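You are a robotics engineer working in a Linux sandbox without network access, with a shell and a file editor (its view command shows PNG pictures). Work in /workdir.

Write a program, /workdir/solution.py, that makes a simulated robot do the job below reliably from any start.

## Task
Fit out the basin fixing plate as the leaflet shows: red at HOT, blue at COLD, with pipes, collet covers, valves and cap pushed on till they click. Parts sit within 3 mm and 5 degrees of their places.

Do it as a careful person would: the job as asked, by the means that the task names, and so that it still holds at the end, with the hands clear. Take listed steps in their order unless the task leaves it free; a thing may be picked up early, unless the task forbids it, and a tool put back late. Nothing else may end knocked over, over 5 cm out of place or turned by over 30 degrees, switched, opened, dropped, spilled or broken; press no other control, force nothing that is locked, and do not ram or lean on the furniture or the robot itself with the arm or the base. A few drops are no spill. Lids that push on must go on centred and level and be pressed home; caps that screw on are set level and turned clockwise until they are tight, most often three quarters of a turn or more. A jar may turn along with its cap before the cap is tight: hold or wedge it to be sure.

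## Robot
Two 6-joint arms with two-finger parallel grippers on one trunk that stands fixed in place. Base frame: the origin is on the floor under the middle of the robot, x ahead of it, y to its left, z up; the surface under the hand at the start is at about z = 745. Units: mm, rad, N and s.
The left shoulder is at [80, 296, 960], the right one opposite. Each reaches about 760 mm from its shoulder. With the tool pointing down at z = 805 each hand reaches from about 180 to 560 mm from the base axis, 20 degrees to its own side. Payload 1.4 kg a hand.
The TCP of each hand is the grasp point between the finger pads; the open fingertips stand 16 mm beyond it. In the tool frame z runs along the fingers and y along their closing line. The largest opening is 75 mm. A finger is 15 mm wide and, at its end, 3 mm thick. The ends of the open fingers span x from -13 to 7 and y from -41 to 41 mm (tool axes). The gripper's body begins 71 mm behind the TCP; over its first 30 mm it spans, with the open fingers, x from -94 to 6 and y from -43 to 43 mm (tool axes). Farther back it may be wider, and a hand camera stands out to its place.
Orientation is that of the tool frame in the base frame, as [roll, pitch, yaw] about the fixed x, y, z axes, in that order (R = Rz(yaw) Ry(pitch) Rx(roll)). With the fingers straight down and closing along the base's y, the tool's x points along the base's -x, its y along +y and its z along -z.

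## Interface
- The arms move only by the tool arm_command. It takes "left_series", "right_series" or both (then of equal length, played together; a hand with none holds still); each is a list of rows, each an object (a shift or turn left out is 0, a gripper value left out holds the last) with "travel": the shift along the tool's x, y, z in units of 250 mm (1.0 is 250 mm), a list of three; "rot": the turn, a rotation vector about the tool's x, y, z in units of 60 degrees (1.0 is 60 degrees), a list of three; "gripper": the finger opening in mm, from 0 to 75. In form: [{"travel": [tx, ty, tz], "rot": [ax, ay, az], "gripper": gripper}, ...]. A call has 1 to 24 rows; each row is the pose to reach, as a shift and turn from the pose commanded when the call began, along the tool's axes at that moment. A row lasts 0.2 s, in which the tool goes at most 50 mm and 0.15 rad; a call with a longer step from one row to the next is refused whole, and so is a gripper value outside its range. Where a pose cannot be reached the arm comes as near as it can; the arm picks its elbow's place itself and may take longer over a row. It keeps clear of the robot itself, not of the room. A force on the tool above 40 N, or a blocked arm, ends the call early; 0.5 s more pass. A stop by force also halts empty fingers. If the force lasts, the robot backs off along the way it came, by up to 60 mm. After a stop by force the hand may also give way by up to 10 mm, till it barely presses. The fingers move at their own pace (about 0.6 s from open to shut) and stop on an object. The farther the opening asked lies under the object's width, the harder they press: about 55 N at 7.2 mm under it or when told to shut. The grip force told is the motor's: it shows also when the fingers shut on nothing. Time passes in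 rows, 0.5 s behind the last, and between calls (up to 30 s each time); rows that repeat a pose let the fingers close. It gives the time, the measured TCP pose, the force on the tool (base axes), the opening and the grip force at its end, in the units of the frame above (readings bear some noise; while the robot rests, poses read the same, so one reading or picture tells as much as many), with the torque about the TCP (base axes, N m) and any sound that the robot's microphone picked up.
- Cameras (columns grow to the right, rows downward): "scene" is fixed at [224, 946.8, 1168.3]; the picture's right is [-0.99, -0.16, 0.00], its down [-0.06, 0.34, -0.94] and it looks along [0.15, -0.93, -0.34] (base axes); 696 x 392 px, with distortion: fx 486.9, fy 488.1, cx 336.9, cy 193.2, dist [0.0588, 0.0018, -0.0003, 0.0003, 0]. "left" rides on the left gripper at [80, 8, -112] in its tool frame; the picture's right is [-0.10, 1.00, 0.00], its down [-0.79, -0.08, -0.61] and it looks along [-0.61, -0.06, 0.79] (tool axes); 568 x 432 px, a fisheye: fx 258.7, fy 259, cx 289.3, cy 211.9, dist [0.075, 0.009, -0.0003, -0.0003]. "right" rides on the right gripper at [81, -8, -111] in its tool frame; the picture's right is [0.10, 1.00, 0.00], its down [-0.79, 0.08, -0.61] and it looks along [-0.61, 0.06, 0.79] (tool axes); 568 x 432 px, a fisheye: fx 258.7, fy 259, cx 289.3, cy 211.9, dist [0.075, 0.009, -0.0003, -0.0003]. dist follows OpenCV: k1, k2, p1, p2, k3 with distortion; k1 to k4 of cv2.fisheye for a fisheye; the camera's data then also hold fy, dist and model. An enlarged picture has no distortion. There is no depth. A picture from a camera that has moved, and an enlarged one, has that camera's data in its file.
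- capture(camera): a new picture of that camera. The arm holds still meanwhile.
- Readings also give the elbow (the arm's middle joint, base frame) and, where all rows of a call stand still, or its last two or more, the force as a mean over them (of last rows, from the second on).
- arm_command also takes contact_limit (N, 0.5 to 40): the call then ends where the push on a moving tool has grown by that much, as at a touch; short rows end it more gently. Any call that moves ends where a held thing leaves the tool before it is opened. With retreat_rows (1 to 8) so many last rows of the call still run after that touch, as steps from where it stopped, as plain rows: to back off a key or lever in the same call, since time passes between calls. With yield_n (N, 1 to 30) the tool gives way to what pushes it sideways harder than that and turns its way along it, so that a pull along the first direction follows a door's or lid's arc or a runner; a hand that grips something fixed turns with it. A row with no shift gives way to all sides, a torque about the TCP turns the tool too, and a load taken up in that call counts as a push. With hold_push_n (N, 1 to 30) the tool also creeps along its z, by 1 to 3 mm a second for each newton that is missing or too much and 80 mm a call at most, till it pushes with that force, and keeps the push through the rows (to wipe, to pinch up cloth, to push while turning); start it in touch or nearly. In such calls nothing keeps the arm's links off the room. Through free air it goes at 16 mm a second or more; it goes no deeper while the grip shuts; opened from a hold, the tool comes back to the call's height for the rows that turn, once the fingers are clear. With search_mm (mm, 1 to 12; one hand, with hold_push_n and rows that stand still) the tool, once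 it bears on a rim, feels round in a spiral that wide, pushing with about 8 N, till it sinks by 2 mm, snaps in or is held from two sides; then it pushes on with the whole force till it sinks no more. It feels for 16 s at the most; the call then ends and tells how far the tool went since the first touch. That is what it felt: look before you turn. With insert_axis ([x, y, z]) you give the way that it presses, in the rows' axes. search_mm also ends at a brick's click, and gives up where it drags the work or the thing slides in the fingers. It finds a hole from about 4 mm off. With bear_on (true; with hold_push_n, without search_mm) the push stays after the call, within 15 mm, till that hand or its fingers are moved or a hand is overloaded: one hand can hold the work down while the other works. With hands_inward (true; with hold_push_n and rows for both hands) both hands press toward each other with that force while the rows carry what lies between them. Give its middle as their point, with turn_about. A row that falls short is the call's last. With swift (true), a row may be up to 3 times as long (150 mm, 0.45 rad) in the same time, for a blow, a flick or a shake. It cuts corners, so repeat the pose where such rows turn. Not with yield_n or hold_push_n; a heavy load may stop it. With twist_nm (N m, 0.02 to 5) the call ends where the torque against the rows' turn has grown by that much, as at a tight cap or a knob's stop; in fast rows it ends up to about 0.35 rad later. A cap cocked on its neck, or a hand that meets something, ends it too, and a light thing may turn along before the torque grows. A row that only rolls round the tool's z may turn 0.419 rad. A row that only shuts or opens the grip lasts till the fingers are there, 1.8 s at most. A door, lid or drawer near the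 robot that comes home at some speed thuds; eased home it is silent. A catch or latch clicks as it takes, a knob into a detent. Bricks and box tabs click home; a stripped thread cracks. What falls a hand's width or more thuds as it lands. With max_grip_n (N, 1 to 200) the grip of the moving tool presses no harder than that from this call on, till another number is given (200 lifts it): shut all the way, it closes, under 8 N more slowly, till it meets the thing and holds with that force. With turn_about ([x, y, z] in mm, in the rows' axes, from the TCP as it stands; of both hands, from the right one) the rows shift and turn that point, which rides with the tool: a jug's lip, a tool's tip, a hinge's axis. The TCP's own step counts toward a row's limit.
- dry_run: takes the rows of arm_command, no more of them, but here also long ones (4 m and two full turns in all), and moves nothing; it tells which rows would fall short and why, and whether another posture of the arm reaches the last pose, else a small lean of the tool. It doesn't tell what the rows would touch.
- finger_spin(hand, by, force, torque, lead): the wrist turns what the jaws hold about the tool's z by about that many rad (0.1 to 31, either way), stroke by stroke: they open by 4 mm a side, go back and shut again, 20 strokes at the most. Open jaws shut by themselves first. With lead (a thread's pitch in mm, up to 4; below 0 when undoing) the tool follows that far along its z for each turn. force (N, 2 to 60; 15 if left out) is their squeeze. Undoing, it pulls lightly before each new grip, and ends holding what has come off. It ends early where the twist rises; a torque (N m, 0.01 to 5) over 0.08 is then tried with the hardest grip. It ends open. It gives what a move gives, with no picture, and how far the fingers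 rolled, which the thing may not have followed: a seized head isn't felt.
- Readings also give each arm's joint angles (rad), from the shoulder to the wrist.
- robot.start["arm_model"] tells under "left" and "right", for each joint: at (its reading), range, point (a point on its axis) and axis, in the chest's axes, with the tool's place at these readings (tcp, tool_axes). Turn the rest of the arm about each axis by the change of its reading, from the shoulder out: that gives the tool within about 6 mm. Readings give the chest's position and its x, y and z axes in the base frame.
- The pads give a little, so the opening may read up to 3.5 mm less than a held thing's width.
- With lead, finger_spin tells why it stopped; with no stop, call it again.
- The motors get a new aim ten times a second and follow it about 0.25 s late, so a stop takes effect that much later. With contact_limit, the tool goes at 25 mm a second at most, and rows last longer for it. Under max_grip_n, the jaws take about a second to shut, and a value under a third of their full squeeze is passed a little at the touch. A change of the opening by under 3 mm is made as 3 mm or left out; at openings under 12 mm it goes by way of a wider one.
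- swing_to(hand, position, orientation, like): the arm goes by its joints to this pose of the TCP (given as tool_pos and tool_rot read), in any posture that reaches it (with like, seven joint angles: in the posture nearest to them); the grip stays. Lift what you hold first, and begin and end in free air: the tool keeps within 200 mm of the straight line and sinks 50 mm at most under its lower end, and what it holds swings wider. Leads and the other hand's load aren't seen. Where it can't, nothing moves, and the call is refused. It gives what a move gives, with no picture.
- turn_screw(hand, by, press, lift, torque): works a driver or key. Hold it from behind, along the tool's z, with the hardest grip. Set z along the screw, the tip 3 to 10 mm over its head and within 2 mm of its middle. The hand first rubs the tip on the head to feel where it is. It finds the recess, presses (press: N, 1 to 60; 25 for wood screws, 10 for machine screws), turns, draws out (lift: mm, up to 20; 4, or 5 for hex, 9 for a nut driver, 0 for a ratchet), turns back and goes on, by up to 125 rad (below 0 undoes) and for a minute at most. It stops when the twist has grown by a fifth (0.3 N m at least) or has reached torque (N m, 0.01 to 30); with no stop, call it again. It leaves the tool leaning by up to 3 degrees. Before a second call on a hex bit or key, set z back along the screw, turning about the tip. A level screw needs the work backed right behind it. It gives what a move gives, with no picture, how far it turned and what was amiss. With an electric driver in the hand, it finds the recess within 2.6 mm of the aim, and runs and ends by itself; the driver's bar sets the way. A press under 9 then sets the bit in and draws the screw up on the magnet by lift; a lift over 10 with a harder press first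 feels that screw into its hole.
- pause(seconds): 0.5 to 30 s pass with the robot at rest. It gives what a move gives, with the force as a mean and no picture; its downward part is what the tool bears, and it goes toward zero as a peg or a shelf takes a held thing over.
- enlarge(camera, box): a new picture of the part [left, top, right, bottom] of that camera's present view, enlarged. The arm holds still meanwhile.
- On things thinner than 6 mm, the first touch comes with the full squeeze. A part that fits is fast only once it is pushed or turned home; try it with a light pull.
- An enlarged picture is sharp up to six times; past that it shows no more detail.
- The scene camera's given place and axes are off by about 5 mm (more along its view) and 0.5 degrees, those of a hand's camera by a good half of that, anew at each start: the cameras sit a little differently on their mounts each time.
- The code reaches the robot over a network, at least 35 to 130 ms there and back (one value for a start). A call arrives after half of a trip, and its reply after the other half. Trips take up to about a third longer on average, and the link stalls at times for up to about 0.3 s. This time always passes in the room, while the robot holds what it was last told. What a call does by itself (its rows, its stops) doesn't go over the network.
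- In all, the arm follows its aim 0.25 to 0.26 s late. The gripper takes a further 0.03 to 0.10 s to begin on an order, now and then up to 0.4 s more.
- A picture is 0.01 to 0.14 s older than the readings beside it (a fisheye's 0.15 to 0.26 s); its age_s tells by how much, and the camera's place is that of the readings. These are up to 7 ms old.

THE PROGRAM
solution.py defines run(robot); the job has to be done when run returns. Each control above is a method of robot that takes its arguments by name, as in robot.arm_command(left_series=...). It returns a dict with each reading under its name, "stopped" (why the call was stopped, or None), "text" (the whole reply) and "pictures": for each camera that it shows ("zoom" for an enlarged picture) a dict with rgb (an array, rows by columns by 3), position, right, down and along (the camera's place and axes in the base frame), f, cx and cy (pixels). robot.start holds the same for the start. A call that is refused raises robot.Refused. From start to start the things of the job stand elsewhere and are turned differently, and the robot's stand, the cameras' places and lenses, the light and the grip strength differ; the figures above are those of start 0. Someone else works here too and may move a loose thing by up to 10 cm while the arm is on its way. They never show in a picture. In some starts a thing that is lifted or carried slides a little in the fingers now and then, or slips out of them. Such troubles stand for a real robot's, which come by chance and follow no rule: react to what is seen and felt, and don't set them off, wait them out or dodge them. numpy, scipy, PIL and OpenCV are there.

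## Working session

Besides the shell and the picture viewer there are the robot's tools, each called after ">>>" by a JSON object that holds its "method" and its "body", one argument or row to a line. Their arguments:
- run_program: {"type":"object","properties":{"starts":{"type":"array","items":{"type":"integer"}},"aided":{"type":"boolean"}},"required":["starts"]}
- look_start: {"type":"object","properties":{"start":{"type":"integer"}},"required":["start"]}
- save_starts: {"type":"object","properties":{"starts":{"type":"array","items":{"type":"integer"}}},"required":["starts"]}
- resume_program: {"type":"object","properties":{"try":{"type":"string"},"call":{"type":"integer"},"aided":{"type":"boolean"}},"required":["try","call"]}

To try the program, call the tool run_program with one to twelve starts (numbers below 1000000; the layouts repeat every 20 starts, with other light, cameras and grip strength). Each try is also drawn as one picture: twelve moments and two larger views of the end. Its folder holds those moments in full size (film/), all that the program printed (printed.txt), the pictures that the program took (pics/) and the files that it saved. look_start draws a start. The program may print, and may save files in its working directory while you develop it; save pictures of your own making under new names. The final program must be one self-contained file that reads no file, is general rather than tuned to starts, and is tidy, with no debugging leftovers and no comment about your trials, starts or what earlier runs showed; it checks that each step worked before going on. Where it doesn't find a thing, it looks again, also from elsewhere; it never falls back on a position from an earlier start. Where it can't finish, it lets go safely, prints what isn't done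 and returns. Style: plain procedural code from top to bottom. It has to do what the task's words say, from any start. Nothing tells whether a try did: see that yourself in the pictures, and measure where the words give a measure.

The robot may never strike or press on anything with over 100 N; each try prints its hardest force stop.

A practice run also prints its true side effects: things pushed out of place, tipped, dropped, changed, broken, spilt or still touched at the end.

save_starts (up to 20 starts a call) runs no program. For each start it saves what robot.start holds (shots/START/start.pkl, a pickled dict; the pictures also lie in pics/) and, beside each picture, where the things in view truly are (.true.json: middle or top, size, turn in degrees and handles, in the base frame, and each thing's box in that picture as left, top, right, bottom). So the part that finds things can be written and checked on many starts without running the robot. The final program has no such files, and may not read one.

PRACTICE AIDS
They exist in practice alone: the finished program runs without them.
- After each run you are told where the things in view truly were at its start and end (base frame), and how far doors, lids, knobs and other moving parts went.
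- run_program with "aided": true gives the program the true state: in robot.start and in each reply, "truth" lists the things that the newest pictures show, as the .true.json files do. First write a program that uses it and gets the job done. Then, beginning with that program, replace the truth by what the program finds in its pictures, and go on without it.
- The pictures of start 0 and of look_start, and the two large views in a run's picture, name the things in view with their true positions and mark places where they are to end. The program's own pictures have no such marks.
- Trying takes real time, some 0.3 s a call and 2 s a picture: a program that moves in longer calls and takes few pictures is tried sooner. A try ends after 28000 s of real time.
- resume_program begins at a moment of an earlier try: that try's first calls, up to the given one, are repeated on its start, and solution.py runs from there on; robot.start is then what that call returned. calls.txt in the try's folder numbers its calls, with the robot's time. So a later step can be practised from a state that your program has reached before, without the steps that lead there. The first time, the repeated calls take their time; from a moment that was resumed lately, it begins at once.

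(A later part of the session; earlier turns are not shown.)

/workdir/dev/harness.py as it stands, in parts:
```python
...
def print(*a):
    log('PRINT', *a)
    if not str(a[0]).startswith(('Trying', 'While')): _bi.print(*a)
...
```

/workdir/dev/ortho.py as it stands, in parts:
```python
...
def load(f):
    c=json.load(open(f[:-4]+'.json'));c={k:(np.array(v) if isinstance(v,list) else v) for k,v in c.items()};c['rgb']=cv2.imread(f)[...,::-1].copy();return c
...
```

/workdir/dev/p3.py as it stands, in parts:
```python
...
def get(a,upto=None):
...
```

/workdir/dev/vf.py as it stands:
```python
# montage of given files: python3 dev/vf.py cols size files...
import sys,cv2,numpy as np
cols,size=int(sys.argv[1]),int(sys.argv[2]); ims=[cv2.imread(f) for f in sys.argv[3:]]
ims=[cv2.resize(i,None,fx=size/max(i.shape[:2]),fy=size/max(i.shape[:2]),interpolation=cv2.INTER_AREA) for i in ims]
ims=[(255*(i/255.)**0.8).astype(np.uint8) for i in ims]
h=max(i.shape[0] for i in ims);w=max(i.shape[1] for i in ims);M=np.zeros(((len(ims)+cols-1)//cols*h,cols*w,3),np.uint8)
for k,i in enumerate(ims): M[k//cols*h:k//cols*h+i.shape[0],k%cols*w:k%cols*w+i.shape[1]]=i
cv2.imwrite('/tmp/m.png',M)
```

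```bash
cd /workdir && for s in 136 70 71 72; do echo "-- $s"; grep "RESULT\|heard" runs/036_start$s/log.txt | cut -c1-130; done
```

```text
-- 136
[66 184s] RESULT waste pipe deeper 6 lean 112.5 depths 11.71 10.8 10.77 w 30.3 30.3 30.3
[85 232s] RESULT waste pipe deeper 3 lean 112.5 depths 9.11 8.57 8.59 w 30.3 30.3 30.3
[107 285s] RESULT waste pipe deeper 0 lean 112.5 depths 8.13 6.92 6.52 w 30.3 29.9 29.9
[122 330s] RESULT waste pipe deeper 6 TROUBLE the waste pipe slipped out of the fingers
[146 391s] RESULT waste pipe deeper 3 lean 97.5 depths 9.05 8.22 8.15 w 30.8 30.8 30.8
[163 435s] RESULT waste pipe deeper 0 lean 97.5 depths 6.15 5.34 5.48 w 30.8 30.4 30.4
[183 484s] RESULT waste pipe deeper -1.5 lean 97.5 depths 4.78 4.17 3.78 w 30.8 30.8 30.8
[203 534s] RESULT waste pipe deeper -3 lean 97.5 depths 3.0 2.48 2.33 w 30.1 30.1 30.1
[210 549s] RESULT red valve deeper 6 TROUBLE no room -3.8
[235 611s] RESULT red valve deeper 3 lean 90.0 depths 7.97 6.45 7.42 w 33.2 33.2 33.2
[253 657s] RESULT red valve deeper 0 lean 90.0 depths 5.47 2.84 3.23 w 32.5 32.5 32.5
[271 695s] RESULT red valve deeper 6 lean 90.0 depths 11.54 8.63 8.54 w 32.5 32.5 32.5
[287 731s] RESULT red valve deeper 3 lean 90.0 depths 7.79 5.37 6.3 w 32.5 32.5 32.5
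[304 767s] RESULT red valve deeper 0 lean 90.0 depths 5.18 1.77 2.19 w 32.5 32.5 32.5
[323 811s] RESULT red valve deeper -1.5 lean 90.0 depths 3.3 0.64 1.38 w 32.1 32.1 32.1
[341 849s] RESULT red valve deeper -3 lean 90.0 depths 2.77 -0.16 0.18 w 32.3 32.1 32.1
[345 860s] RESULT blue valve deeper 6 TROUBLE no grip
[353 881s] RESULT blue valve deeper 3 TROUBLE no room -4.1
[360 905s] RESULT blue valve deeper 0 TROUBLE no grip
[367 928s] RESULT blue valve deeper 6 TROUBLE no room -6.5
[374 952s] RESULT blue valve deeper 3 TROUBLE no grip
[395 1008s] RESULT blue valve deeper 0 lean 82.5 depths 5.61 4.91 5.22 w 32.3 32.3 32.3
[399 1020s] RESULT blue valve deeper -1.5 TROUBLE no grip
[420 1073s] RESULT blue valve deeper -3 lean 82.5 depths 3.09 0.71 1.18 w 32.0 32.0 32.0
-- 70
[63 180s] RESULT waste pipe deeper 6 lean 112.5 depths 13.16 13.61 13.33 w 30.2 30.2 30.2
[81 224s] RESULT waste pipe deeper 3 lean 112.5 depths 9.26 9.85 9.95 w 30.4 30.4 30.4
[101 271s] RESULT waste pipe deeper 0 lean 112.5 depths 7.62 8.44 8.27 w 30.4 30.4 30.4
[119 316s] RESULT waste pipe deeper 6 lean 112.5 depths 12.4 12.71 12.76 w 30.2 30.2 30.2
[137 360s] RESULT waste pipe deeper 3 lean 112.5 depths 10.39 11.29 10.83 w 30.0 30.0 30.0
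[153 399s] RESULT waste pipe deeper 0 lean 112.5 depths 7.34 7.43 7.46 w 30.2 30.2 30.2
[169 438s] RESULT waste pipe deeper -1.5 lean 112.5 depths 5.68 5.88 5.86 w 30.0 30.0 30.0
[185 479s] RESULT waste pipe deeper -3 lean 120.0 depths 4.28 4.96 4.48 w 29.8 29.8 29.8
[189 489s] RESULT red valve deeper 6 TROUBLE no grip
[209 538s] RESULT red valve deeper 3 lean 97.5 depths 8.85 9.5 8.77 w 32.1 32.1 32.1
[226 570s] RESULT red valve deeper 0 lean 97.5 depths 6.29 7.2 6.77 w 32.1 32.1 32.1
[244 604s] RESULT red valve deeper 6 lean 97.5 depths 12.56 13.54 13.14 w 32.3 32.3 32.3
[263 639s] RESULT red valve deeper 3 lean 97.5 depths 9.09 11.32 10.62 w 32.1 32.1 32.1
[284 678s] RESULT red valve deeper 0 lean 97.5 depths 6.95 7.56 6.81 w 32.1 32.1 32.1
[304 715s] RESULT red valve deeper -1.5 lean 97.5 depths 5.33 5.42 4.99 w 32.3 32.3 32.3
[322 749s] RESULT red valve deeper -3 lean 97.5 depths 3.08 3.87 3.49 w 31.9 31.9 31.9
[349 802s] RESULT blue valve deeper 6 lean 37.5 depths 11.45 10.0 10.13 w 33.2 33.2 33.2
[373 846s] RESULT blue valve deeper 3 lean 30.0 depths 7.63 7.97 7.72 w 32.1 32.1 32.1
[393 884s] RESULT blue valve deeper 0 lean 45.0 depths 7.89 7.6 7.77 w 32.8 32.8 32.8
[419 934s] RESULT blue valve deeper 6 lean 37.5 depths 9.86 10.24 9.72 w 33.2 33.2 33.0
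[438 971s] RESULT blue valve deeper 3 lean 30.0 depths 8.15 8.02 8.38 w 32.8 32.8 32.8
[457 1006s] RESULT blue valve deeper 0 lean 30.0 depths 6.62 6.18 6.27 w 32.8 32.8 32.8
[473 1038s] RESULT blue valve deeper -1.5 lean 30.0 depths 7.1 6.08 6.19 w 33.0 33.0 33.0
[489 1069s] RESULT blue valve deeper -3 lean 30.0 depths 6.0 5.09 5.24 w 32.8 32.8 32.8
-- 71
[62 164s] RESULT red valve deeper 6 lean 60.0 depths 13.88 11.06 11.0 w 32.5 32.5 32.5
[79 195s] RESULT red valve deeper 3 lean 52.5 depths 10.54 6.94 7.07 w 32.5 32.5 32.5
[96 227s] RESULT red valve deeper 0 lean 52.5 depths 8.93 5.41 5.54 w 32.5 32.5 32.5
[113 258s] RESULT red valve deeper 6 lean 52.5 depths 13.15 9.84 10.31 w 32.2 32.2 32.2
[131 291s] RESULT red valve deeper 3 lean 52.5 depths 11.31 7.93 8.35 w 32.5 32.5 32.5
[149 323s] RESULT red valve deeper 0 lean 52.5 depths 8.08 4.47 4.72 w 32.5 32.5 32.5
[166 354s] RESULT red valve deeper -1.5 lean 52.5 depths 7.19 3.53 3.71 w 32.2 32.2 32.2
[182 383s] RESULT red valve deeper -3 lean 52.5 depths 6.57 3.29 3.35 w 32.2 32.2 32.2
[205 432s] RESULT blue valve deeper 6 lean 90.0 depths 11.61 9.83 10.06 w 32.2 32.2 32.2
[222 464s] RESULT blue valve deeper 3 lean 90.0 depths 9.11 7.0 7.03 w 32.2 32.2 32.2
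[239 496s] RESULT blue valve deeper 0 lean 82.5 depths 5.78 4.8 4.84 w 32.8 32.8 32.8
[257 532s] RESULT blue valve deeper 6 lean 82.5 depths 12.13 11.22 11.31 w 32.5 32.5 32.5
[275 565s] RESULT blue valve deeper 3 lean 82.5 depths 9.26 7.17 7.75 w 32.5 32.5 32.5
[295 601s] RESULT blue valve deeper 0 lean 82.5 depths 6.67 5.21 5.67 w 32.5 32.5 32.5
[320 646s] RESULT blue valve deeper -1.5 lean 82.5 depths 7.03 6.67 6.97 w 32.2 32.2 32.2
[337 679s] RESULT blue valve deeper -3 lean 67.5 depths 5.61 3.96 4.56 w 32.8 32.8 32.8
-- 72
[66 182s] RESULT waste pipe deeper 6 lean 37.5 depths 12.36 12.31 11.82 w 31.1 31.1 31.1
[87 229s] RESULT waste pipe deeper 3 lean 37.5 depths 10.62 10.44 10.46 w 30.2 30.2 30.2
[104 269s] RESULT waste pipe deeper 0 lean 37.5 depths 7.46 6.71 6.72 w 30.0 30.0 30.0
[122 309s] RESULT waste pipe deeper 6 lean 37.5 depths 11.82 11.48 11.5 w 30.2 30.2 30.2
[142 353s] RESULT waste pipe deeper 3 lean 37.5 depths 8.95 8.45 8.16 w 30.0 30.0 30.0
[161 397s] RESULT waste pipe deeper 0 lean 37.5 depths 7.46 6.92 6.37 w 30.2 30.2 30.2
[181 442s] RESULT waste pipe deeper -1.5 lean 37.5 depths 5.9 5.38 5.11 w 30.2 30.2 30.2
[198 481s] RESULT waste pipe deeper -3 lean 37.5 depths 5.69 5.66 5.39 w 30.2 30.0 30.0
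[219 525s] RESULT red valve deeper 6 lean 60.0 depths 12.68 11.44 12.25 w 32.5 32.5 32.5
[240 563s] RESULT red valve deeper 3 lean 60.0 depths 10.83 8.72 9.5 w 32.5 32.5 32.5
[258 597s] RESULT red valve deeper 0 lean 52.5 depths 8.13 6.26 7.18 w 32.2 32.2 32.2
[276 632s] RESULT red valve deeper 6 lean 60.0 depths 12.94 11.12 12.26 w 32.5 32.5 32.5
[294 667s] RESULT red valve deeper 3 lean 60.0 depths 10.74 8.27 9.2 w 32.5 32.5 32.5
[312 701s] RESULT red valve deeper 0 lean 60.0 depths 7.86 4.58 5.39 w 32.5 32.5 32.5
[330 734s] RESULT red valve deeper -1.5 lean 60.0 depths 6.45 4.18 4.98 w 32.2 32.2 32.2
[349 770s] RESULT red valve deeper -3 lean 60.0 depths 5.84 3.41 4.41 w 32.2 32.2 32.2
[355 784s] RESULT blue valve deeper 6 TROUBLE no room -3.8
[377 831s] RESULT blue valve deeper 3 lean 45.0 depths 9.67 10.6 10.3 w 33.3 33.3 33.3
[397 867s] RESULT blue valve deeper 0 lean 45.0 depths 7.13 7.92 7.88 w 33.0 33.0 33.0
[421 911s] RESULT blue valve deeper 6 lean 45.0 depths 10.9 11.31 11.71 w 33.6 33.6 33.6
[443 952s] RESULT blue valve deeper 3 lean 37.5 depths 9.22 9.13 9.17 w 33.3 33.3 33.3
[462 988s] RESULT blue valve deeper 0 lean 37.5 depths 7.39 7.09 7.06 w 33.0 32.8 32.8
[474 1018s] RESULT blue valve deeper -1.5 TROUBLE not taken
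[494 1063s] RESULT blue valve deeper -3 lean 37.5 depths 5.8 5.67 5.57 w 32.8 32.8 32.8
```

```bash
cd /workdir && awk '{ if (match($0,/^\[[0-9]+/)) n=substr($0,2,RLENGTH-1)+0; if (n>=116 && n<=134) print }' runs/036_start136/log.txt | cut -c1-220; grep -l "slipped" runs/*/log.txt; for f in $(grep -l "slipped" runs/*/log.txt); do echo "== $f"; grep -B4 -A6 "slipped" $f | grep -v "settle [0-9]" | cut -c1-200; done | head -150
```

```text
[116 319s]       settle 2 [-0.  -0.2 -0.   0.7  0.2  2.4]
[117 321s]       settle 0 [-0.2  0.7  0.1 -2.9 -1.4 -4.2]
[118 323s]       settle 1 [ 0.2  0.4  0.2 -1.8 -0.2 -2.7]
[119 324s]       settle 2 [ 0.3 -0.   0.2  0.8  0.4  1.7]
[120 326s]       settle 3 [0.2 0.3 0.4 0.7 0.3 0.1]
[120 326s]   at grasp [ 0.3 -0.7  0. ] 0.5 [ 9.5  2.8 -2.3]
[121 327s]    gripped [   2.5 -273.    15.9   41.8  -39.2] F [ 8.7  2.7 -0.2] lag [ -2.  -30.9  -2.4  -4.2   5.    7.4] w 30.3
[121 327s] TEST waste pipe deeper 6 lean 112.5 spare 2.38 w 30.3 depth 12.89
[122 330s]    >> arm_command {} ['stopped in row 11 (right hand): the held thing left the tool; the commanded pose is now the measured one']
[122 330s] RESULT waste pipe deeper 6 TROUBLE the waste pipe slipped out of the fingers
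[123 331s]    regained right [-1.2 -8.6  7.4 -8.6 -0.3 -3.2]
[123 331s]    travel right (0, 0) 7.11 [25.1 25.1]
[125 338s]    travel right (0, 0) 7.11 [25.1 25.1]
[128 345s]    travel right (0, 0) 7.11 [25.1 25.1]
[130 348s]    travel right (0, 0) 7.11 [25.1 25.1]
[132 353s]   board move 0.62 [-0.4  0.4  0. ] [-0.3  0.4  0. ]
[132 353s]    variants [(241.9, 0.58), (293.0, 0.68)]
[132 353s]    variants [(241.8, 0.58), (293.1, 0.68)]
[132 353s] spot waste pipe [(0.68, 1.0, [43, -313, 16], 90), (0.58, 1.0, [44, -313, 16], 91), (0.56, 1.0, [44, -313, 16], 91), (0.11, 0.85, [-111, -550, 3], 89)] [0.68, 0.68]
[132 353s]   found waste pipe 0.68
[132 353s] plan waste pipe 13.17 [('right', 98, ([-116, -340, 16], 90)), ('right', 45, 'seat')] spots 210 rounds 52
[132 353s]    travel right (0, 0) 7.11 [25.1 25.1]
[134 373s]    variants [(292.2, 0.57), (348.3, 0.68)]
[134 373s]   confirm waste pipe 0.68 0.98 [  14.4 -283.5   15.9   40.7  -40.3] moved [1.2 3.7]
runs/023_start52/log.txt
runs/026_start108/log.txt
runs/026_start90/log.txt
runs/030_start70/log.txt
runs/031_start70/log.txt
runs/032_start71/log.txt
runs/036_start136/log.txt
== runs/023_start52/log.txt
[408 996s]   at grasp [-0.4  0.3 -0.6] 0.17 [-0.9  0.8  2.9]
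[409 998s]    gripped [-256.1  288.6    0.6   57.1    1.4] F [2.7 0.6 3.4] lag [  6.3  14.3  14.6 -13.4  -4.6  -4.4] w 32.2
[410 1000s]    >> arm_command {} ['stopped in row 6 (left hand): the held thing left the tool; the commanded pose is now the measured one']
[410 1000s] PRINT Trying again: the red valve slipped out of the fingers.
[411 1001s]    regained left [ 0.8 -3.7  0.6  0.5  0.4 -0. ]
[411 1001s]    travel left (0, 0) 7.11 [25.1 25.1]
[412 1006s]    travel left (0, 0) 7.11 [25.1 25.1]
[414 1012s]    travel left (0, 0) 7.11 [25.1 25.1]
[416 1016s]    travel left (0, 0) 7.11 [25.1 25.1]
[418 1021s]    variants [(174.5, 0.46), (173.7, 0.47), (189.6, 0.49)]
== runs/026_start108/log.txt
[413 1033s]   at grasp [-0.4  0.5  0.4] 0.31 [ 0.1 -1.7  2.5]
[414 1034s]    gripped [-137.5  274.7   13.1   10.5  -56.1] F [ 1.3 -1.3  3.4] lag [ -3.7  11.6  20.1 -11.3  12.1  -6.4] w 32.4
[415 1036s]    >> arm_command {} ['stopped in row 6 (left hand): the held thing left the tool; the commanded pose is now the measured one']
[415 1036s] PRINT Trying again: the red valve slipped out of the fingers.
[416 1037s]    regained left [ 0.4 -4.8  4.9 -1.9  0.9 -0.6]
[416 1037s]    travel left (0, 0) 7.11 [19.7 25.1]
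[418 1046s]    travel left (0, 0) 7.11 [25.1 25.1]
[421 1052s]    travel left (0, 0) 7.11 [25.1 25.1]
[423 1056s]    travel left (0, 0) 7.11 [25.1 25.1]
[425 1061s]    variants [(211.6, 0.49), (221.4, 0.51), (223.4, 0.52)]
== runs/026_start90/log.txt
[473 1123s]   at grasp [-0.4  1.4 -0.3] 0.21 [-5.2  2.7  1.4]
[474 1125s]    gripped [   2.8 -346.3   12.8  -48.8  -29.5] F [-3.1  1.1  1.8] lag [  6.1  22.6 -18.  -12.7  11.    8.1] w 33.2
[475 1128s]    >> arm_command {} ['stopped in row 12 (right hand): the held thing left the tool; the commanded pose is now the measured one']
[475 1128s] PRINT Trying again: the blue valve slipped out of the fingers.
[476 1129s]    regained right [ 1.8  3.  -5.7  0.9 -1.7  1.3]
[476 1129s]    travel right (0, 0) 7.11 [25.1 25.1]
[478 1135s]    travel right (0, 0) 7.11 [25.1 25.1]
[482 1143s]    travel right (0, 0) 7.11 [25.1 25.1]
[484 1147s]    travel right (0, 0) 7.11 [25.1 25.1]
[487 1154s]    variants [(220.6, 0.52), (234.3, 0.53), (233.4, 0.53)]
== runs/030_start70/log.txt
[379 925s]    gripped [-123.2  302.6   29.2  -52.4    2.1] F [-0.2 -1.4  5.2] lag [ -7.1  10.6  12.3 -14.8 -11.4 -11.4] w 32.1
[380 928s]    lifted [-123.5  302.7   71.7  -52.4    2. ] F [-0.3  0.1 -5.1] lag [ -3.2 -21.6 -21.    2.5  -5.5  -6.3] w 32.1
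[380 928s]    travel left (0, 0) 7.11 [23.7 25.1]
[381 931s]    >> arm_command {} ['stopped in row 9 (left hand): the held thing left the tool; the commanded pose is now the measured one']
[381 931s] PRINT Trying again: the red valve slipped out of the fingers.
[382 932s]    regained left [-2.4 -1.1 -5.8  0.8 -1.7 -2. ]
[382 932s]    travel left (0, 0) 7.11 [25.1 25.1]
[383 937s]    travel left (0, 0) 7.11 [25.1 25.1]
[386 944s]    travel left (0, 0) 7.11 [25.1 25.1]
[388 947s]    travel left (0, 0) 7.11 [25.1 25.1]
[390 951s]   board move 0.55 [-0.5  0.   0. ] [-0.4  0.   0. ]
== runs/031_start70/log.txt
[187 476s]   at grasp [1.2 0.2 0.1] 0.51 [-7.  -1.3  1.4]
[188 477s]    gripped [ -15.2 -215.6   15.7   56.7   -7.9] F [-7.7 -2.5  1.6] lag [  5.4  27.2 -12.3  10.2   4.4   7.2] w 30.2
[189 480s]    >> arm_command {} ['stopped in row 9 (right hand): the held thing left the tool; the commanded pose is now the measured one']
[189 480s] PRINT Trying again: the waste pipe slipped out of the fingers.
[190 481s]    regained right [ 0.6  2.2 -5.5  2.5 -0.6 -0.3]
[190 481s]    travel right (0, 0) 7.11 [25.1 25.1]
[191 486s]    travel right (0, 0) 7.11 [25.1 25.1]
[194 492s]    travel right (0, 0) 7.11 [25.1 25.1]
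[196 496s]    travel right (0, 0) 7.11 [25.1 25.1]
[198 500s]   board move 0.57 [-0.5  0.4  0. ] [-0.3  0.4  0. ]
== runs/032_start71/log.txt
[587 1359s]   at grasp [ 0.  -1.4 -0.2] 0.86 [-2.6 -0.4  1.1]
[588 1360s]    gripped [ -75.9 -428.    13.3   50.2   26.9] F [-9.   1.5  1.1] lag [ -3.3  18.   -2.1  -4.8 -11.8  10.5] w 32.5
[589 1362s]    >> arm_command {} ['stopped in row 8 (right hand): the held thing left the tool; the commanded pose is now the measured one']
[589 1362s] PRINT Trying again: the blue valve slipped out of the fingers.
[590 1363s]    regained right [  0.    2.9 -13.4   6.1   1.5  -0.5]
[590 1363s]    travel right (0, 0) 7.11 [25.1 25.1]
[592 1370s]    travel right (0, 0) 7.11 [25.1 25.1]
[595 1377s]    travel right (0, 0) 7.11 [25.1 25.1]
[597 1380s]    travel right (0, 0) 7.11 [25.1 25.1]
[599 1384s]   board move 0.56 [-0.6 -0.7  0. ] [-0.1 -0.7  0. ]
== runs/036_start136/log.txt
[120 326s]   at grasp [ 0.3 -0.7  0. ] 0.5 [ 9.5  2.8 -2.3]
[121 327s]    gripped [   2.5 -273.    15.9   41.8  -39.2] F [ 8.7  2.7 -0.2] lag [ -2.  -30.9  -2.4  -4.2   5.    7.4] w 30.3
[121 327s] TEST waste pipe deeper 6 lean 112.5 spare 2.38 w 30.3 depth 12.89
[122 330s]    >> arm_command {} ['stopped in row 11 (right hand): the held thing left the tool; the commanded pose is now the measured one']
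[122 330s] RESULT waste pipe deeper 6 TROUBLE the waste pipe slipped out of the fingers
[123 331s]    regained right [-1.2 -8.6  7.4 -8.6 -0.3 -3.2]
[123 331s]    travel right (0, 0) 7.11 [25.1 25.1]
[125 338s]    travel right (0, 0) 7.11 [25.1 25.1]
[128 345s]    travel right (0, 0) 7.11 [25.1 25.1]
[130 348s]    travel right (0, 0) 7.11 [25.1 25.1]
[132 353s]   board move 0.62 [-0.4  0.4  0. ] [-0.3  0.4  0. ]
```

```bash
cd /workdir && awk '$2>440 && $2<580' runs/035_start136/calls.txt | tr '\n' ';'; ls runs/035_start136/pics | grep png | awk -F_ '$1>175 && $1<230' | tr '\n' ' '
```

```text
174 446.8 s arm_command;175 448.6 s arm_command;176 454.1 s arm_command;177 455.6 s arm_command;178 457.2 s arm_command;179 457.4 s enlarge;180 460.1 s arm_command;181 462.4 s arm_command;182 464.1 s arm_command;183 465.7 s arm_command;184 467.4 s arm_command;185 469.0 s arm_command;186 470.6 s arm_command;187 472.2 s arm_command;188 475.3 s arm_command;189 478.2 s arm_command;190 479.1 s swing_to;191 484.6 s arm_command;192 485.8 s arm_command;193 490.5 s arm_command;194 492.2 s arm_command;195 492.3 s capture;196 495.2 s arm_command;197 495.3 s capture;198 500.0 s arm_command;199 500.2 s capture;200 525.6 s arm_command;201 525.8 s enlarge;202 531.9 s arm_command;203 534.7 s arm_command;204 538.6 s arm_command;205 540.1 s arm_command;206 540.2 s capture;207 544.1 s arm_command;208 544.2 s capture;209 547.9 s arm_command;210 548.1 s capture;211 552.0 s arm_command;212 552.1 s capture;213 557.6 s arm_command;214 557.8 s capture;215 569.3 s arm_command;216 573.2 s arm_command;217 574.6 s arm_command;218 574.8 s capture;219 578.7 s arm_command;220 578.8 s capture;187_zoom.png 188_zoom.png 205_zoom.png 206_zoom.png 213_zoom.png 
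```

```bash
cd /workdir && ls runs/035_start136/pics | grep png | awk -F_ '$1>200 && $1<330' | tr '\n' ' '; grep -c "capture\|enlarge" runs/035_start136/calls.txt; grep -n "capture\|enlarge" runs/035_start136/calls.txt | awk '{print NR": "$0}' | sed -n 38,62p; ls runs/035_start136/pics | grep png | awk '{print NR-3": "$0}' | sed -n 41,65p | tr '\n' ' '
```

```text
205_zoom.png 206_zoom.png 213_zoom.png 230_right.png 232_right.png 235_right.png 237_zoom.png 243_left.png 245_left.png 247_left.png 249_left.png 251_left.png 256_right.png 258_right.png 260_right.png 262_right.png 264_right.png 268_left.png 270_left.png 272_left.png 274_left.png 276_left.png 280_right.png 282_right.png 284_right.png 286_right.png 288_right.png 292_left.png 294_left.png 296_left.png 302_zoom.png 306_left.png 308_left.png 310_left.png 312_left.png 315_left.png 319_right.png 321_right.png 323_right.png 325_right.png 327_right.png 285
38: 155:155 395.8 s enlarge
39: 156:156 395.9 s enlarge
40: 172:172 427.8 s enlarge
41: 173:173 427.9 s enlarge
42: 179:179 457.4 s enlarge
43: 195:195 492.3 s capture
44: 197:197 495.3 s capture
45: 199:199 500.2 s capture
46: 201:201 525.8 s enlarge
47: 206:206 540.2 s capture
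48: 208:208 544.2 s capture
49: 210:210 548.1 s capture
50: 212:212 552.1 s capture
51: 214:214 557.8 s capture
52: 218:218 574.8 s capture
53: 220:220 578.8 s capture
54: 222:222 582.6 s capture
55: 224:224 586.7 s capture
56: 226:226 592.1 s capture
57: 229:229 611.0 s capture
58: 231:231 616.1 s capture
59: 233:233 618.9 s capture
60: 235:235 623.7 s capture
61: 237:237 628.8 s capture
62: 240:240 648.3 s capture
38: 187_zoom.png 39: 188_zoom.png 40: 205_zoom.png 41: 206_zoom.png 42: 213_zoom.png 43: 230_right.png 44: 232_right.png 45: 235_right.png 46: 237_zoom.png 47: 243_left.png 48: 245_left.png 49: 247_left.png 50: 249_left.png 51: 251_left.png 52: 256_right.png 53: 258_right.png 54: 260_right.png 55: 262_right.png 56: 264_right.png 57: 268_left.png 58: 270_left.png 59: 272_left.png 60: 274_left.png 61: 276_left.png 62: 280_right.png 
```

```bash
cd /workdir && P=runs/035_start136/pics; python3 dev/vf.py 3 560 $P/213_zoom.png $P/230_right.png $P/232_right.png $P/235_right.png $P/237_zoom.png $P/262_right.png
```

```text
(no output)
```

View /tmp/m.png

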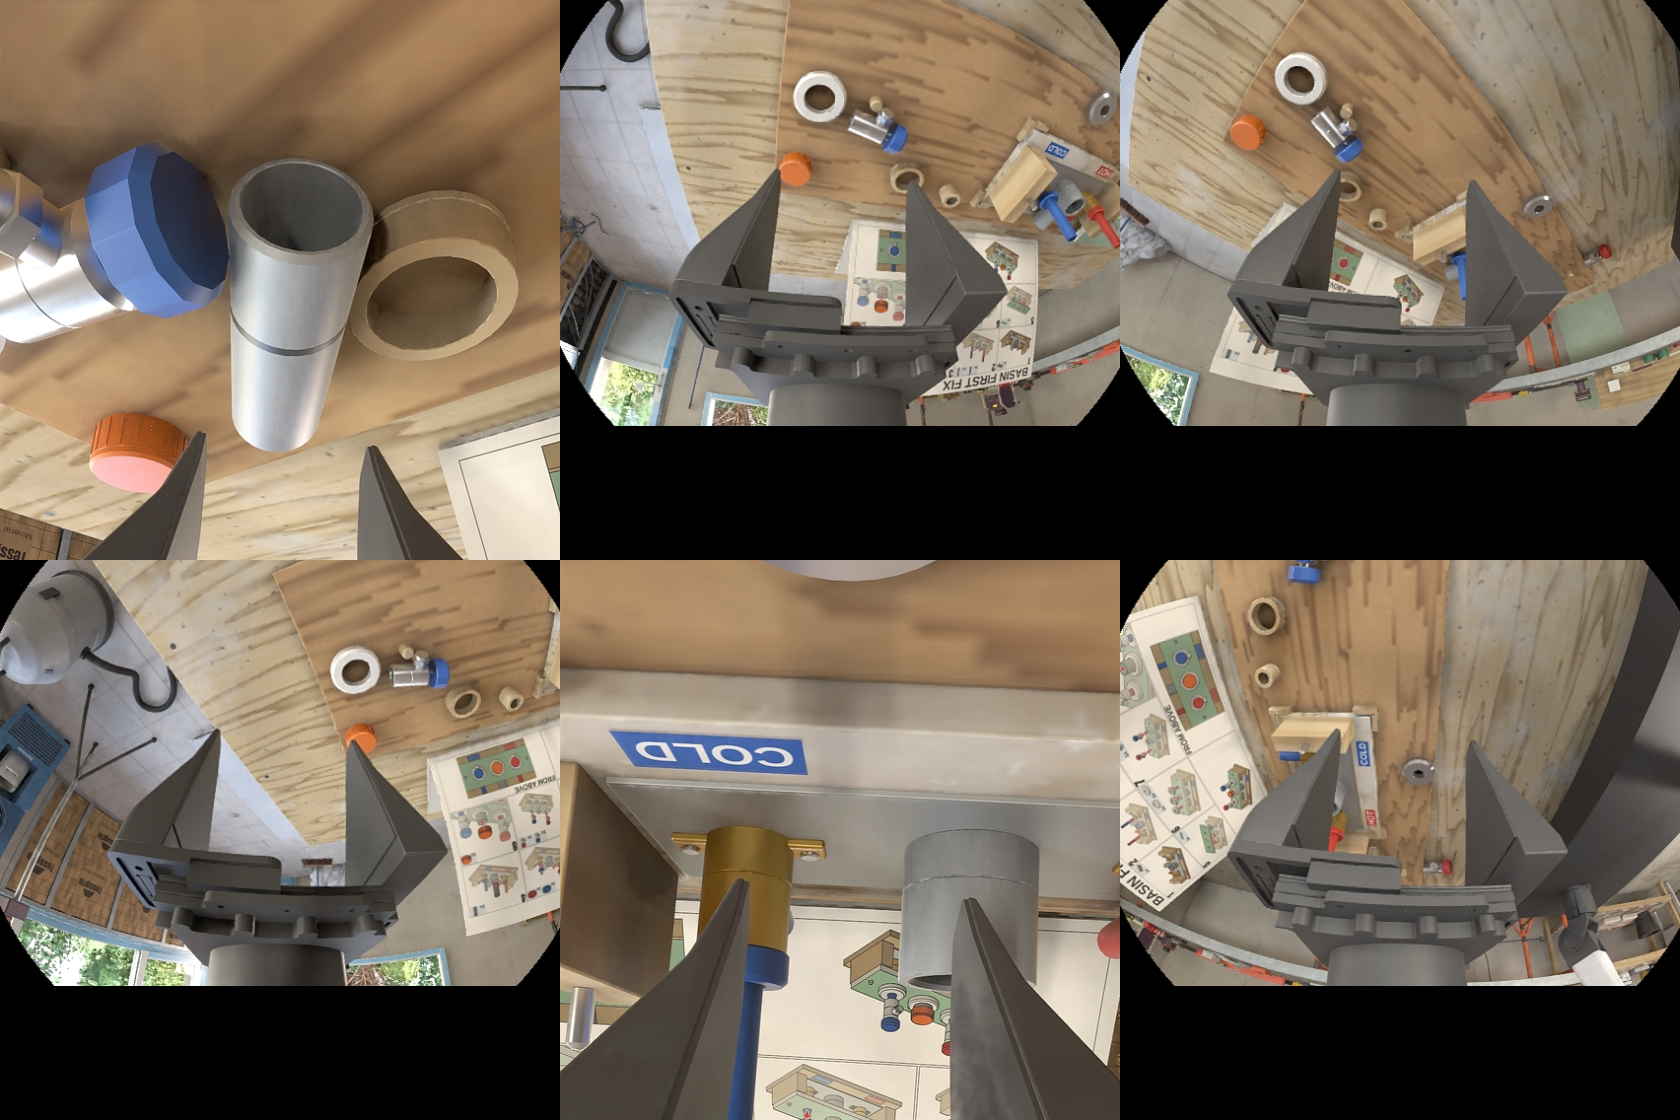

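```bash
cd /workdir && ls shots | head -30; ls shots/0 shots/0/pics 2>/dev/null; f=$(ls shots/0/pics/*scene*.true.json | head -1); python3 -c "
import json,sys
d=json.load(open('$f'))
for t in (d if isinstance(d,list) else d.get('things',d)): print(json.dumps(t)[:330])
"; cat dev/p4.py | head -40; cat dev/p6.py; cat dev/p9.py; ls /tmp/parts_* 2>/dev/null | wc -l
```

```text
0
1
10
104
11
12
13
14
15
16
17
18
19
2
3
4
5
6
7
8
9
shots/0:
pics
start.pkl

shots/0/pics:
000_left.json
000_left.png
000_left.true.json
000_right.json
000_right.png
000_right.true.json
000_scene.json
000_scene.png
000_scene.true.json
{"name": "chrome pipe rose", "centre": [493.0, 310.0, 763.0], "size": [50.0, 50.0, 12.0], "yaw": -81.0, "tilt": 0, "foot_top_z": [757.0, 769.0], "box": [222, 281, 254, 304]}
{"name": "chrome pipe rose", "centre": [408.0, 193.0, 763.0], "size": [50.0, 50.0, 12.0], "yaw": -177.0, "tilt": 0, "foot_top_z": [757.0, 769.0], "box": [293, 252, 322, 270]}
{"name": "moisture board patch", "centre": [590.0, 360.0, 779.0], "size": [260.0, 90.0, 12.0], "yaw": -90.0, "tilt": 0, "foot_top_z": [773.0, 785.0], "box": [74, 250, 225, 360]}
{"name": "waste pipe collar", "centre": [441.0, -110.0, 762.0], "size": [56.0, 56.0, 11.0], "yaw": 96.0, "tilt": 0, "foot_top_z": [757.0, 768.0], "box": [310, 193, 334, 206]}
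{"name": "hot tail pipe", "centre": [480.0, 260.0, 807.0], "size": [15.0, 15.0, 95.0], "yaw": -90.0, "tilt": 0, "foot_top_z": [760.0, 855.0], "box": [248, 224, 260, 270]}
{"name": "hot collet cover", "centre": [461.0, -200.0, 762.0], "size": [30.0, 30.0, 10.0], "yaw": -144.0, "tilt": 0, "foot_top_z": [757.0, 767.0], "box": [315, 183, 327, 191]}
{"name": "hot stop valve", "centre": [347.0, 352.0, 763.0], "size": [34.0, 46.0, 63.0], "yaw": -94.0, "tilt": 99, "foot_top_z": [731.0, 794.0], "box": [301, 304, 347, 331]}
{"name": "cold tail pipe", "centre": [595.0, -120.0, 807.0], "size": [15.0, 15.0, 95.0], "yaw": -90.0, "tilt": 0, "foot_top_z": [760.0, 855.0], "box": [255, 158, 263, 182]}
{"name": "cold collet cover", "centre": [298.0, 201.0, 750.0], "size": [30.0, 30.0, 10.0], "yaw": -66.0, "tilt": 0, "foot_top_z": [745.0, 755.0], "box": [360, 268, 377, 281]}
{"name": "cold stop valve", "centre": [504.0, -308.0, 771.0], "size": [34.0, 46.0, 63.0], "yaw": -58.0, "tilt": 85, "foot_top_z": [746.0, 795.0], "box": [301, 163, 326, 176]}
{"name": "waste tail pipe", "centre": [608.0, -161.0, 773.0], "size": [32.0, 32.0, 85.0], "yaw": -116.0, "tilt": 90, "foot_top_z": [755.0, 791.0], "box": [244, 175, 270, 190]}
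{"name": "waste test cap", "centre": [567.0, -249.0, 767.0], "size": [41.0, 41.0, 20.0], "yaw": 144.0, "tilt": 0, "foot_top_z": [757.0, 777.0], "box": [278, 171, 293, 182]}
{"name": "basin fixing plate", "centre": [530.0, 70.0, 798.0], "size": [260.0, 140.0, 83.0], "yaw": -90.0, "tilt": 0, "foot_top_z": [757.0, 840.0], "box": [204, 174, 309, 262]}
{"name": "basin tails board", "centre": [510.0, 70.0, 762.0], "size": [880.0, 280.0, 34.0], "yaw": -90.0, "tilt": 0, "foot_top_z": [745.0, 779.0], "box": [56, 166, 365, 396]}
import sys; sys.argv=sys.argv[:1]
exec(open('/workdir/dev/p3.py').read())
get('21','patch'); part=PART['patch']; part['pose']=pose((60,290,16.5))
for p in PART.values():
    if not p['fitted'] and p is not part: p['pose']=None
for h in ARM: ARM[h]['error']=ARM[h]['error']*0
WORLD['leaflet']=[]
par=[(a,s,r) for a in range(-75,76,15) for s in range(-50,51,10) for r in (90,-90)]
opts=np.array([pose((-39, a, 6)) @ turn(Z, s) @ turn(Y, 90) @ turn(Z, r) for a,s,r in par])
for px,py in ((530,120),(530,20),(530,-30),(580,120),(580,-30)):
    WORLD['base']=pose((-px,-py,-757)); print('== plate',px,py)
    for r in (90,-90):
        print(' roll',r,'  rows: along -75..75; cols slant -50..50;  seat | start')
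        for a in range(-75,76,15):
            row=[[],[]]
            for s in range(-50,51,10):
                g=opts[par.index((a,s,r))]
                for k,(T,tk) in enumerate(((seat_of(part),False),(part['pose'],True))):
                    w=why('left',part,T,g,tk,things(part)); row[k].append('#' if w[0]=='ok' else '.' if w[1]=='ease' else w[1][0])
            print('   %4d'%a,''.join(row[0]),'|',''.join(row[1]))
# python3 dev/p6.py state.pkl "part" : plan once
import sys; a=sys.argv[1:]; sys.argv=sys.argv[:1]
exec(open('/workdir/dev/p3.py').read())
import time
log=lambda *a:_bi.print(*a)
get(a[0],a[1]); t=time.time(); r=plan_leg(PART[a[1]],things(PART[a[1]])); print(r and r[1][:3,3].round(),time.time()-t)
# plan every saved leg-start state of a run: python3 dev/p9.py RUN pattern
import sys; a=sys.argv[1:]; sys.argv=sys.argv[:1]
exec(open('/workdir/dev/p3.py').read())
import glob,time
log=lambda *a:_bi.print(*[round(float(x),2) if isinstance(x,float) else x for x in a],end='')
for f in sorted(glob.glob('/workdir/runs/%s_start*/state_%s_[0-9]*.pkl'%(a[0],a[1])))[::int(a[2]) if a[2:] else 1]:
    get(f[9:]); name=f.split('state_')[1].rsplit('_',1)[0].replace('_',' ')
    if name not in PART or PART[name]['pose'] is None: continue
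    p=PART[name]; _bi.print(f[18:].replace('/state',''),end=' '); t=time.time(); r=plan_leg(p,things(p)) or plan_pick_up(p,things(p)); _bi.print(' %.1fs'%(time.time()-t),flush=True)
13
```

```bash
cd /workdir && grep -H "handover plan" runs/*/log.txt | cut -c1-200; grep -c . truth_all.txt; grep -i "fixing plate" truth_all.txt | cut -c1-120 | head -24
```

```text
runs/021_start0/log.txt:[268 603s] handover plan 1.88 left [-39.  15.   6.] [0.9 0.3 0. ] [39. 30.  6.] [-1.   0.2  0. ] [-40.  -65.3 260.3  -1.1  -0. ] -89.51
runs/021_start21/log.txt:[212 446s] handover plan 2.0 left [-39. -30.   6.] [1.  0.2 0. ] [39. 30.  6.] [-1.   0.2  0. ] [-30.9 -63.6 256.3  -0.9  -0.2] -89.01
runs/022_start13/log.txt:[290 619s] handover plan 1.99 left [-39.   0.   6.] [0.9 0.3 0. ] [ 39. -30.   6.] [-1.  0.  0.] [-93.9 -40.2 260.9  -1.    0. ] -89.83
runs/022_start21/log.txt:[216 462s] handover plan 1.88 left [-39.   0.   6.] [0.9 0.3 0. ] [ 39. -30.   6.] [-1.  0.  0.] [-32.9  16.6 258.2  -0.9  -0.2] -88.97
runs/023_start48/log.txt:[221 588s] handover plan 2.22 left [-39.   0.   6.] [0.9 0.3 0. ] [39. 30.  6.] [-1.   0.2  0. ] [ -27.3 -117.2  259.1   -1.3   -0. ] -89.16
runs/023_start52/log.txt:[274 688s] handover plan 1.94 left [-39.  30.   6.] [1.  0.2 0. ] [ 39. -30.   6.] [-1.   0.2  0. ] [-35.4 -32.5 257.8  -1.    0.1] -91.48
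runs/023_start53/log.txt:[246 576s] handover plan 2.09 left [-39.   0.   6.] [0.9 0.3 0. ] [ 39. -30.   6.] [-1.  0.  0.] [-93.7 -40.3 261.2  -0.9  -0. ] -89.78
runs/023_start54/log.txt:[244 575s] handover plan 1.97 left [-39.   0.   6.] [0.9 0.3 0. ] [39. 30.  6.] [-1.   0.2  0. ] [-32.7 -74.8 257.5  -0.8   0. ] -90.46
runs/023_start55/log.txt:[226 530s] handover plan 2.43 left [-39.  15.   6.] [0.9 0.3 0. ] [ 39. -45.   6.] [-1.   0.2  0. ] [-26.2  27.6 255.8  -0.9   0. ] -90.22
runs/024_start56/log.txt:[212 565s] handover plan 2.44 left [-39.  30.   6.] [1.  0.2 0. ] [39. 30.  6.] [-1.   0.2  0. ] [ -26.  -123.5  260.4   -1.3    0.1] -90.68
runs/024_start57/log.txt:[224 500s] handover plan 2.44 left [-39.  45.   6.] [1.  0.2 0. ] [39. 30.  6.] [-0.9  0.3  0. ] [-81.2 -66.6 256.8  -1.    0.1] -92.37
runs/024_start57/log.txt:[239 554s] handover plan 2.44 left [-39.  45.   6.] [1.  0.2 0. ] [39. 30.  6.] [-0.9  0.3  0. ] [-81.2 -66.6 256.8  -1.    0.1] -92.37
runs/024_start58/log.txt:[239 601s] handover plan 2.22 left [-39.   0.   6.] [0.9 0.3 0. ] [39. 30.  6.] [-1.  0.  0.] [-32.4 -40.3 256.9  -0.9  -0. ] -89.95
runs/024_start58/log.txt:[253 658s] handover plan 2.22 left [-39.   0.   6.] [0.9 0.3 0. ] [39. 30.  6.] [-1.  0.  0.] [-32.4 -40.3 256.9  -0.9  -0. ] -89.95
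runs/024_start59/log.txt:[304 717s] handover plan 2.14 left [-39.   0.   6.] [1.  0.2 0. ] [39. 30.  6.] [-1.   0.2  0. ] [ -91.6 -120.6  259.5   -0.8    0. ] -90.32
runs/024_start60/log.txt:[217 555s] handover plan 2.22 left [-39.  15.   6.] [0.9 0.3 0. ] [39. 30.  6.] [-1.   0.2  0. ] [-40.3 -65.  258.9  -1.   -0. ] -89.48
runs/024_start61/log.txt:[207 504s] handover plan 2.32 left [-39. -30.   6.] [1.  0.2 0. ] [39. 30.  6.] [-1.   0.2  0. ] [-30.8 -63.4 256.6  -0.8  -0.2] -88.95
runs/024_start74/log.txt:[213 555s] handover plan 2.31 left [-39.   0.   6.] [0.9 0.3 0. ] [39. 30.  6.] [-1.   0.2  0. ] [-32.4 -74.  258.   -0.9   0.1] -90.36
runs/025_start72/log.txt:[233 559s] handover plan 2.29 left [-39.  30.   6.] [1.  0.2 0. ] [ 39. -30.   6.] [-1.   0.2  0. ] [-35.5 -32.7 257.3  -0.9   0.2] -91.49
runs/025_start73/log.txt:[270 645s] handover plan 2.16 left [-39.   0.   6.] [0.9 0.3 0. ] [ 39. -30.   6.] [-1.  0.  0.] [-93.8 -40.9 261.4  -0.9  -0. ] -89.84
runs/025_start77/log.txt:[211 494s] handover plan 2.44 left [-39.  45.   6.] [1.  0.2 0. ] [39. 30.  6.] [-0.9  0.3  0. ] [-81.6 -67.  258.   -1.    0.2] -92.36
runs/025_start88/log.txt:[236 615s] handover plan 2.58 left [-39.   0.   6.] [0.9 0.3 0. ] [39. 30.  6.] [-1.   0.2  0. ] [ -27.  -117.6  257.8   -1.1    0. ] -89.23
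runs/026_start108/log.txt:[251 641s] handover plan 2.57 left [-39.   0.   6.] [0.9 0.3 0. ] [39. 30.  6.] [-1.   0.2  0. ] [ -26.9 -117.3  257.7   -1.1    0. ] -89.2
runs/026_start75/log.txt:[219 552s] handover plan 2.69 left [-39.  15.   6.] [0.9 0.3 0. ] [ 39. -45.   6.] [-1.   0.2  0. ] [-25.7  27.7 254.9  -0.8   0. ] -90.23
runs/026_start76/log.txt:[248 646s] handover plan 2.44 left [-39.  30.   6.] [1.  0.2 0. ] [39. 30.  6.] [-1.   0.2  0. ] [ -25.8 -123.8  259.8   -1.4    0.1] -90.67
runs/026_start78/log.txt:[234 630s] handover plan 2.23 left [-39.   0.   6.] [0.9 0.3 0. ] [39. 30.  6.] [-1.  0.  0.] [-33.1 -40.9 259.9  -1.1  -0.1] -89.94
runs/026_start79/log.txt:[239 584s] handover plan 2.17 left [-39.  15.   6.] [1.  0.2 0. ] [39. 30.  6.] [-1.   0.2  0. ] [ -91.9 -119.7  258.9   -0.8    0.1] -90.28
runs/026_start80/log.txt:[238 600s] handover plan 2.23 left [-39.  15.   6.] [0.9 0.3 0. ] [39. 30.  6.] [-1.   0.2  0. ] [-40.3 -65.2 259.   -1.    0. ] -89.51
runs/026_start81/log.txt:[230 577s] handover plan 2.32 left [-39. -30.   6.] [1.  0.2 0. ] [39. 30.  6.] [-1.   0.2  0. ] [-31.2 -63.5 257.8  -0.9  -0.2] -88.97
runs/026_start94/log.txt:[272 722s] handover plan 2.28 left [-39.   0.   6.] [0.9 0.3 0. ] [39. 30.  6.] [-1.   0.2  0. ] [-33.3 -74.2 259.4  -1.2   0. ] -90.36
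runs/026_start97/log.txt:[210 492s] handover plan 5.61 left [-39.  60.   6.] [ 0.9 -0.5  0. ] [39. 75.  6.] [-0.8  0.6  0. ] [-81.4 -67.2 256.8  -0.9   0.2] -62.4
runs/029_start100/log.txt:[228 577s] handover plan 2.22 left [-39.  15.   6.] [0.9 0.3 0. ] [39. 30.  6.] [-1.   0.2  0. ] [-40.6 -65.7 259.6  -1.1   0. ] -89.58
runs/029_start101/log.txt:[216 519s] handover plan 2.32 left [-39. -30.   6.] [1.  0.2 0. ] [39. 30.  6.] [-1.   0.2  0. ] [-31.2 -63.3 256.9  -0.8  -0.2] -88.95
runs/029_start114/log.txt:[226 618s] handover plan 2.29 left [-39.   0.   6.] [0.9 0.3 0. ] [39. 30.  6.] [-1.   0.2  0. ] [-32.8 -74.4 258.5  -1.    0.1] -90.4
runs/029_start117/log.txt:[257 557s] handover plan 5.54 left [-39.  60.   6.] [ 0.9 -0.5  0. ] [39. 60.  6.] [-0.8  0.6  0. ] [-81.6 -66.6 257.   -0.9   0.2] -62.35
runs/030_start72/log.txt:[232 562s] handover plan 2.28 left [-39.  30.   6.] [1.  0.2 0. ] [ 39. -30.   6.] [-1.   0.2  0. ] [-35.3 -32.6 257.5  -1.    0.2] -91.51
runs/030_start81/log.txt:[221 580s] handover plan 2.32 left [-39. -30.   6.] [1.  0.2 0. ] [39. 30.  6.] [-1.   0.2  0. ] [-31.6 -63.6 257.5  -0.8  -0.1] -89.02
runs/030_start88/log.txt:[251 671s] handover plan 2.58 left [-39.   0.   6.] [0.9 0.3 0. ] [39. 30.  6.] [-1.   0.2  0. ] [ -26.6 -117.1  257.2   -1.     0. ] -89.23
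runs/031_start72/log.txt:[221 538s] handover plan 2.29 left [-39.  30.   6.] [1.  0.2 0. ] [ 39. -30.   6.] [-1.   0.2  0. ] [-35.5 -32.7 257.4  -1.    0.2] -91.48
runs/032_start81/log.txt:[225 581s] handover plan 2.32 left [-39. -30.   6.] [1.  0.2 0. ] [39. 30.  6.] [-1.   0.2  0. ] [-31.2 -63.3 256.6  -0.8  -0.2] -88.95
294
basin fixing plate     [530.0, 70.0, 798.0] [260.0, 140.0, 83.0] -90.0 0 slr 
basin fixing plate     [530.0, 70.0, 798.0] [260.0, 140.0, 83.0] -90.0 0 slr 
basin fixing plate     [580.0, 20.0, 798.0] [260.0, 140.0, 83.0] -90.0 0 slr 
basin fixing plate     [530.0, -30.0, 798.0] [260.0, 140.0, 83.0] -90.0 0 slr 
basin fixing plate     [580.0, 20.0, 798.0] [260.0, 140.0, 83.0] -90.0 0 slr 
basin fixing plate     [580.0, 20.0, 798.0] [260.0, 140.0, 83.0] -90.0 0 slr 
basin fixing plate     [530.0, 20.0, 798.0] [260.0, 140.0, 83.0] -90.0 0 slr 
basin fixing plate     [530.0, 120.0, 798.0] [260.0, 140.0, 83.0] -90.0 0 slr 
basin fixing plate     [530.0, -30.0, 798.0] [260.0, 140.0, 83.0] -90.0 0 slr 
basin fixing plate     [530.0, -30.0, 798.0] [260.0, 140.0, 83.0] -90.0 0 slr 
basin fixing plate     [530.0, -30.0, 798.0] [260.0, 140.0, 83.0] -90.0 0 slr 
basin fixing plate     [530.0, 20.0, 798.0] [260.0, 140.0, 83.0] -90.0 0 slr 
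basin fixing plate     [580.0, 120.0, 798.0] [260.0, 140.0, 83.0] -90.0 0 slr 
basin fixing plate     [530.0, 70.0, 798.0] [260.0, 140.0, 83.0] -90.0 0 slr 
basin fixing plate     [530.0, -30.0, 798.0] [260.0, 140.0, 83.0] -90.0 0 slr 
basin fixing plate     [530.0, 120.0, 798.0] [260.0, 140.0, 83.0] -90.0 0 slr 
basin fixing plate     [530.0, 120.0, 798.0] [260.0, 140.0, 83.0] -90.0 0 slr 
```

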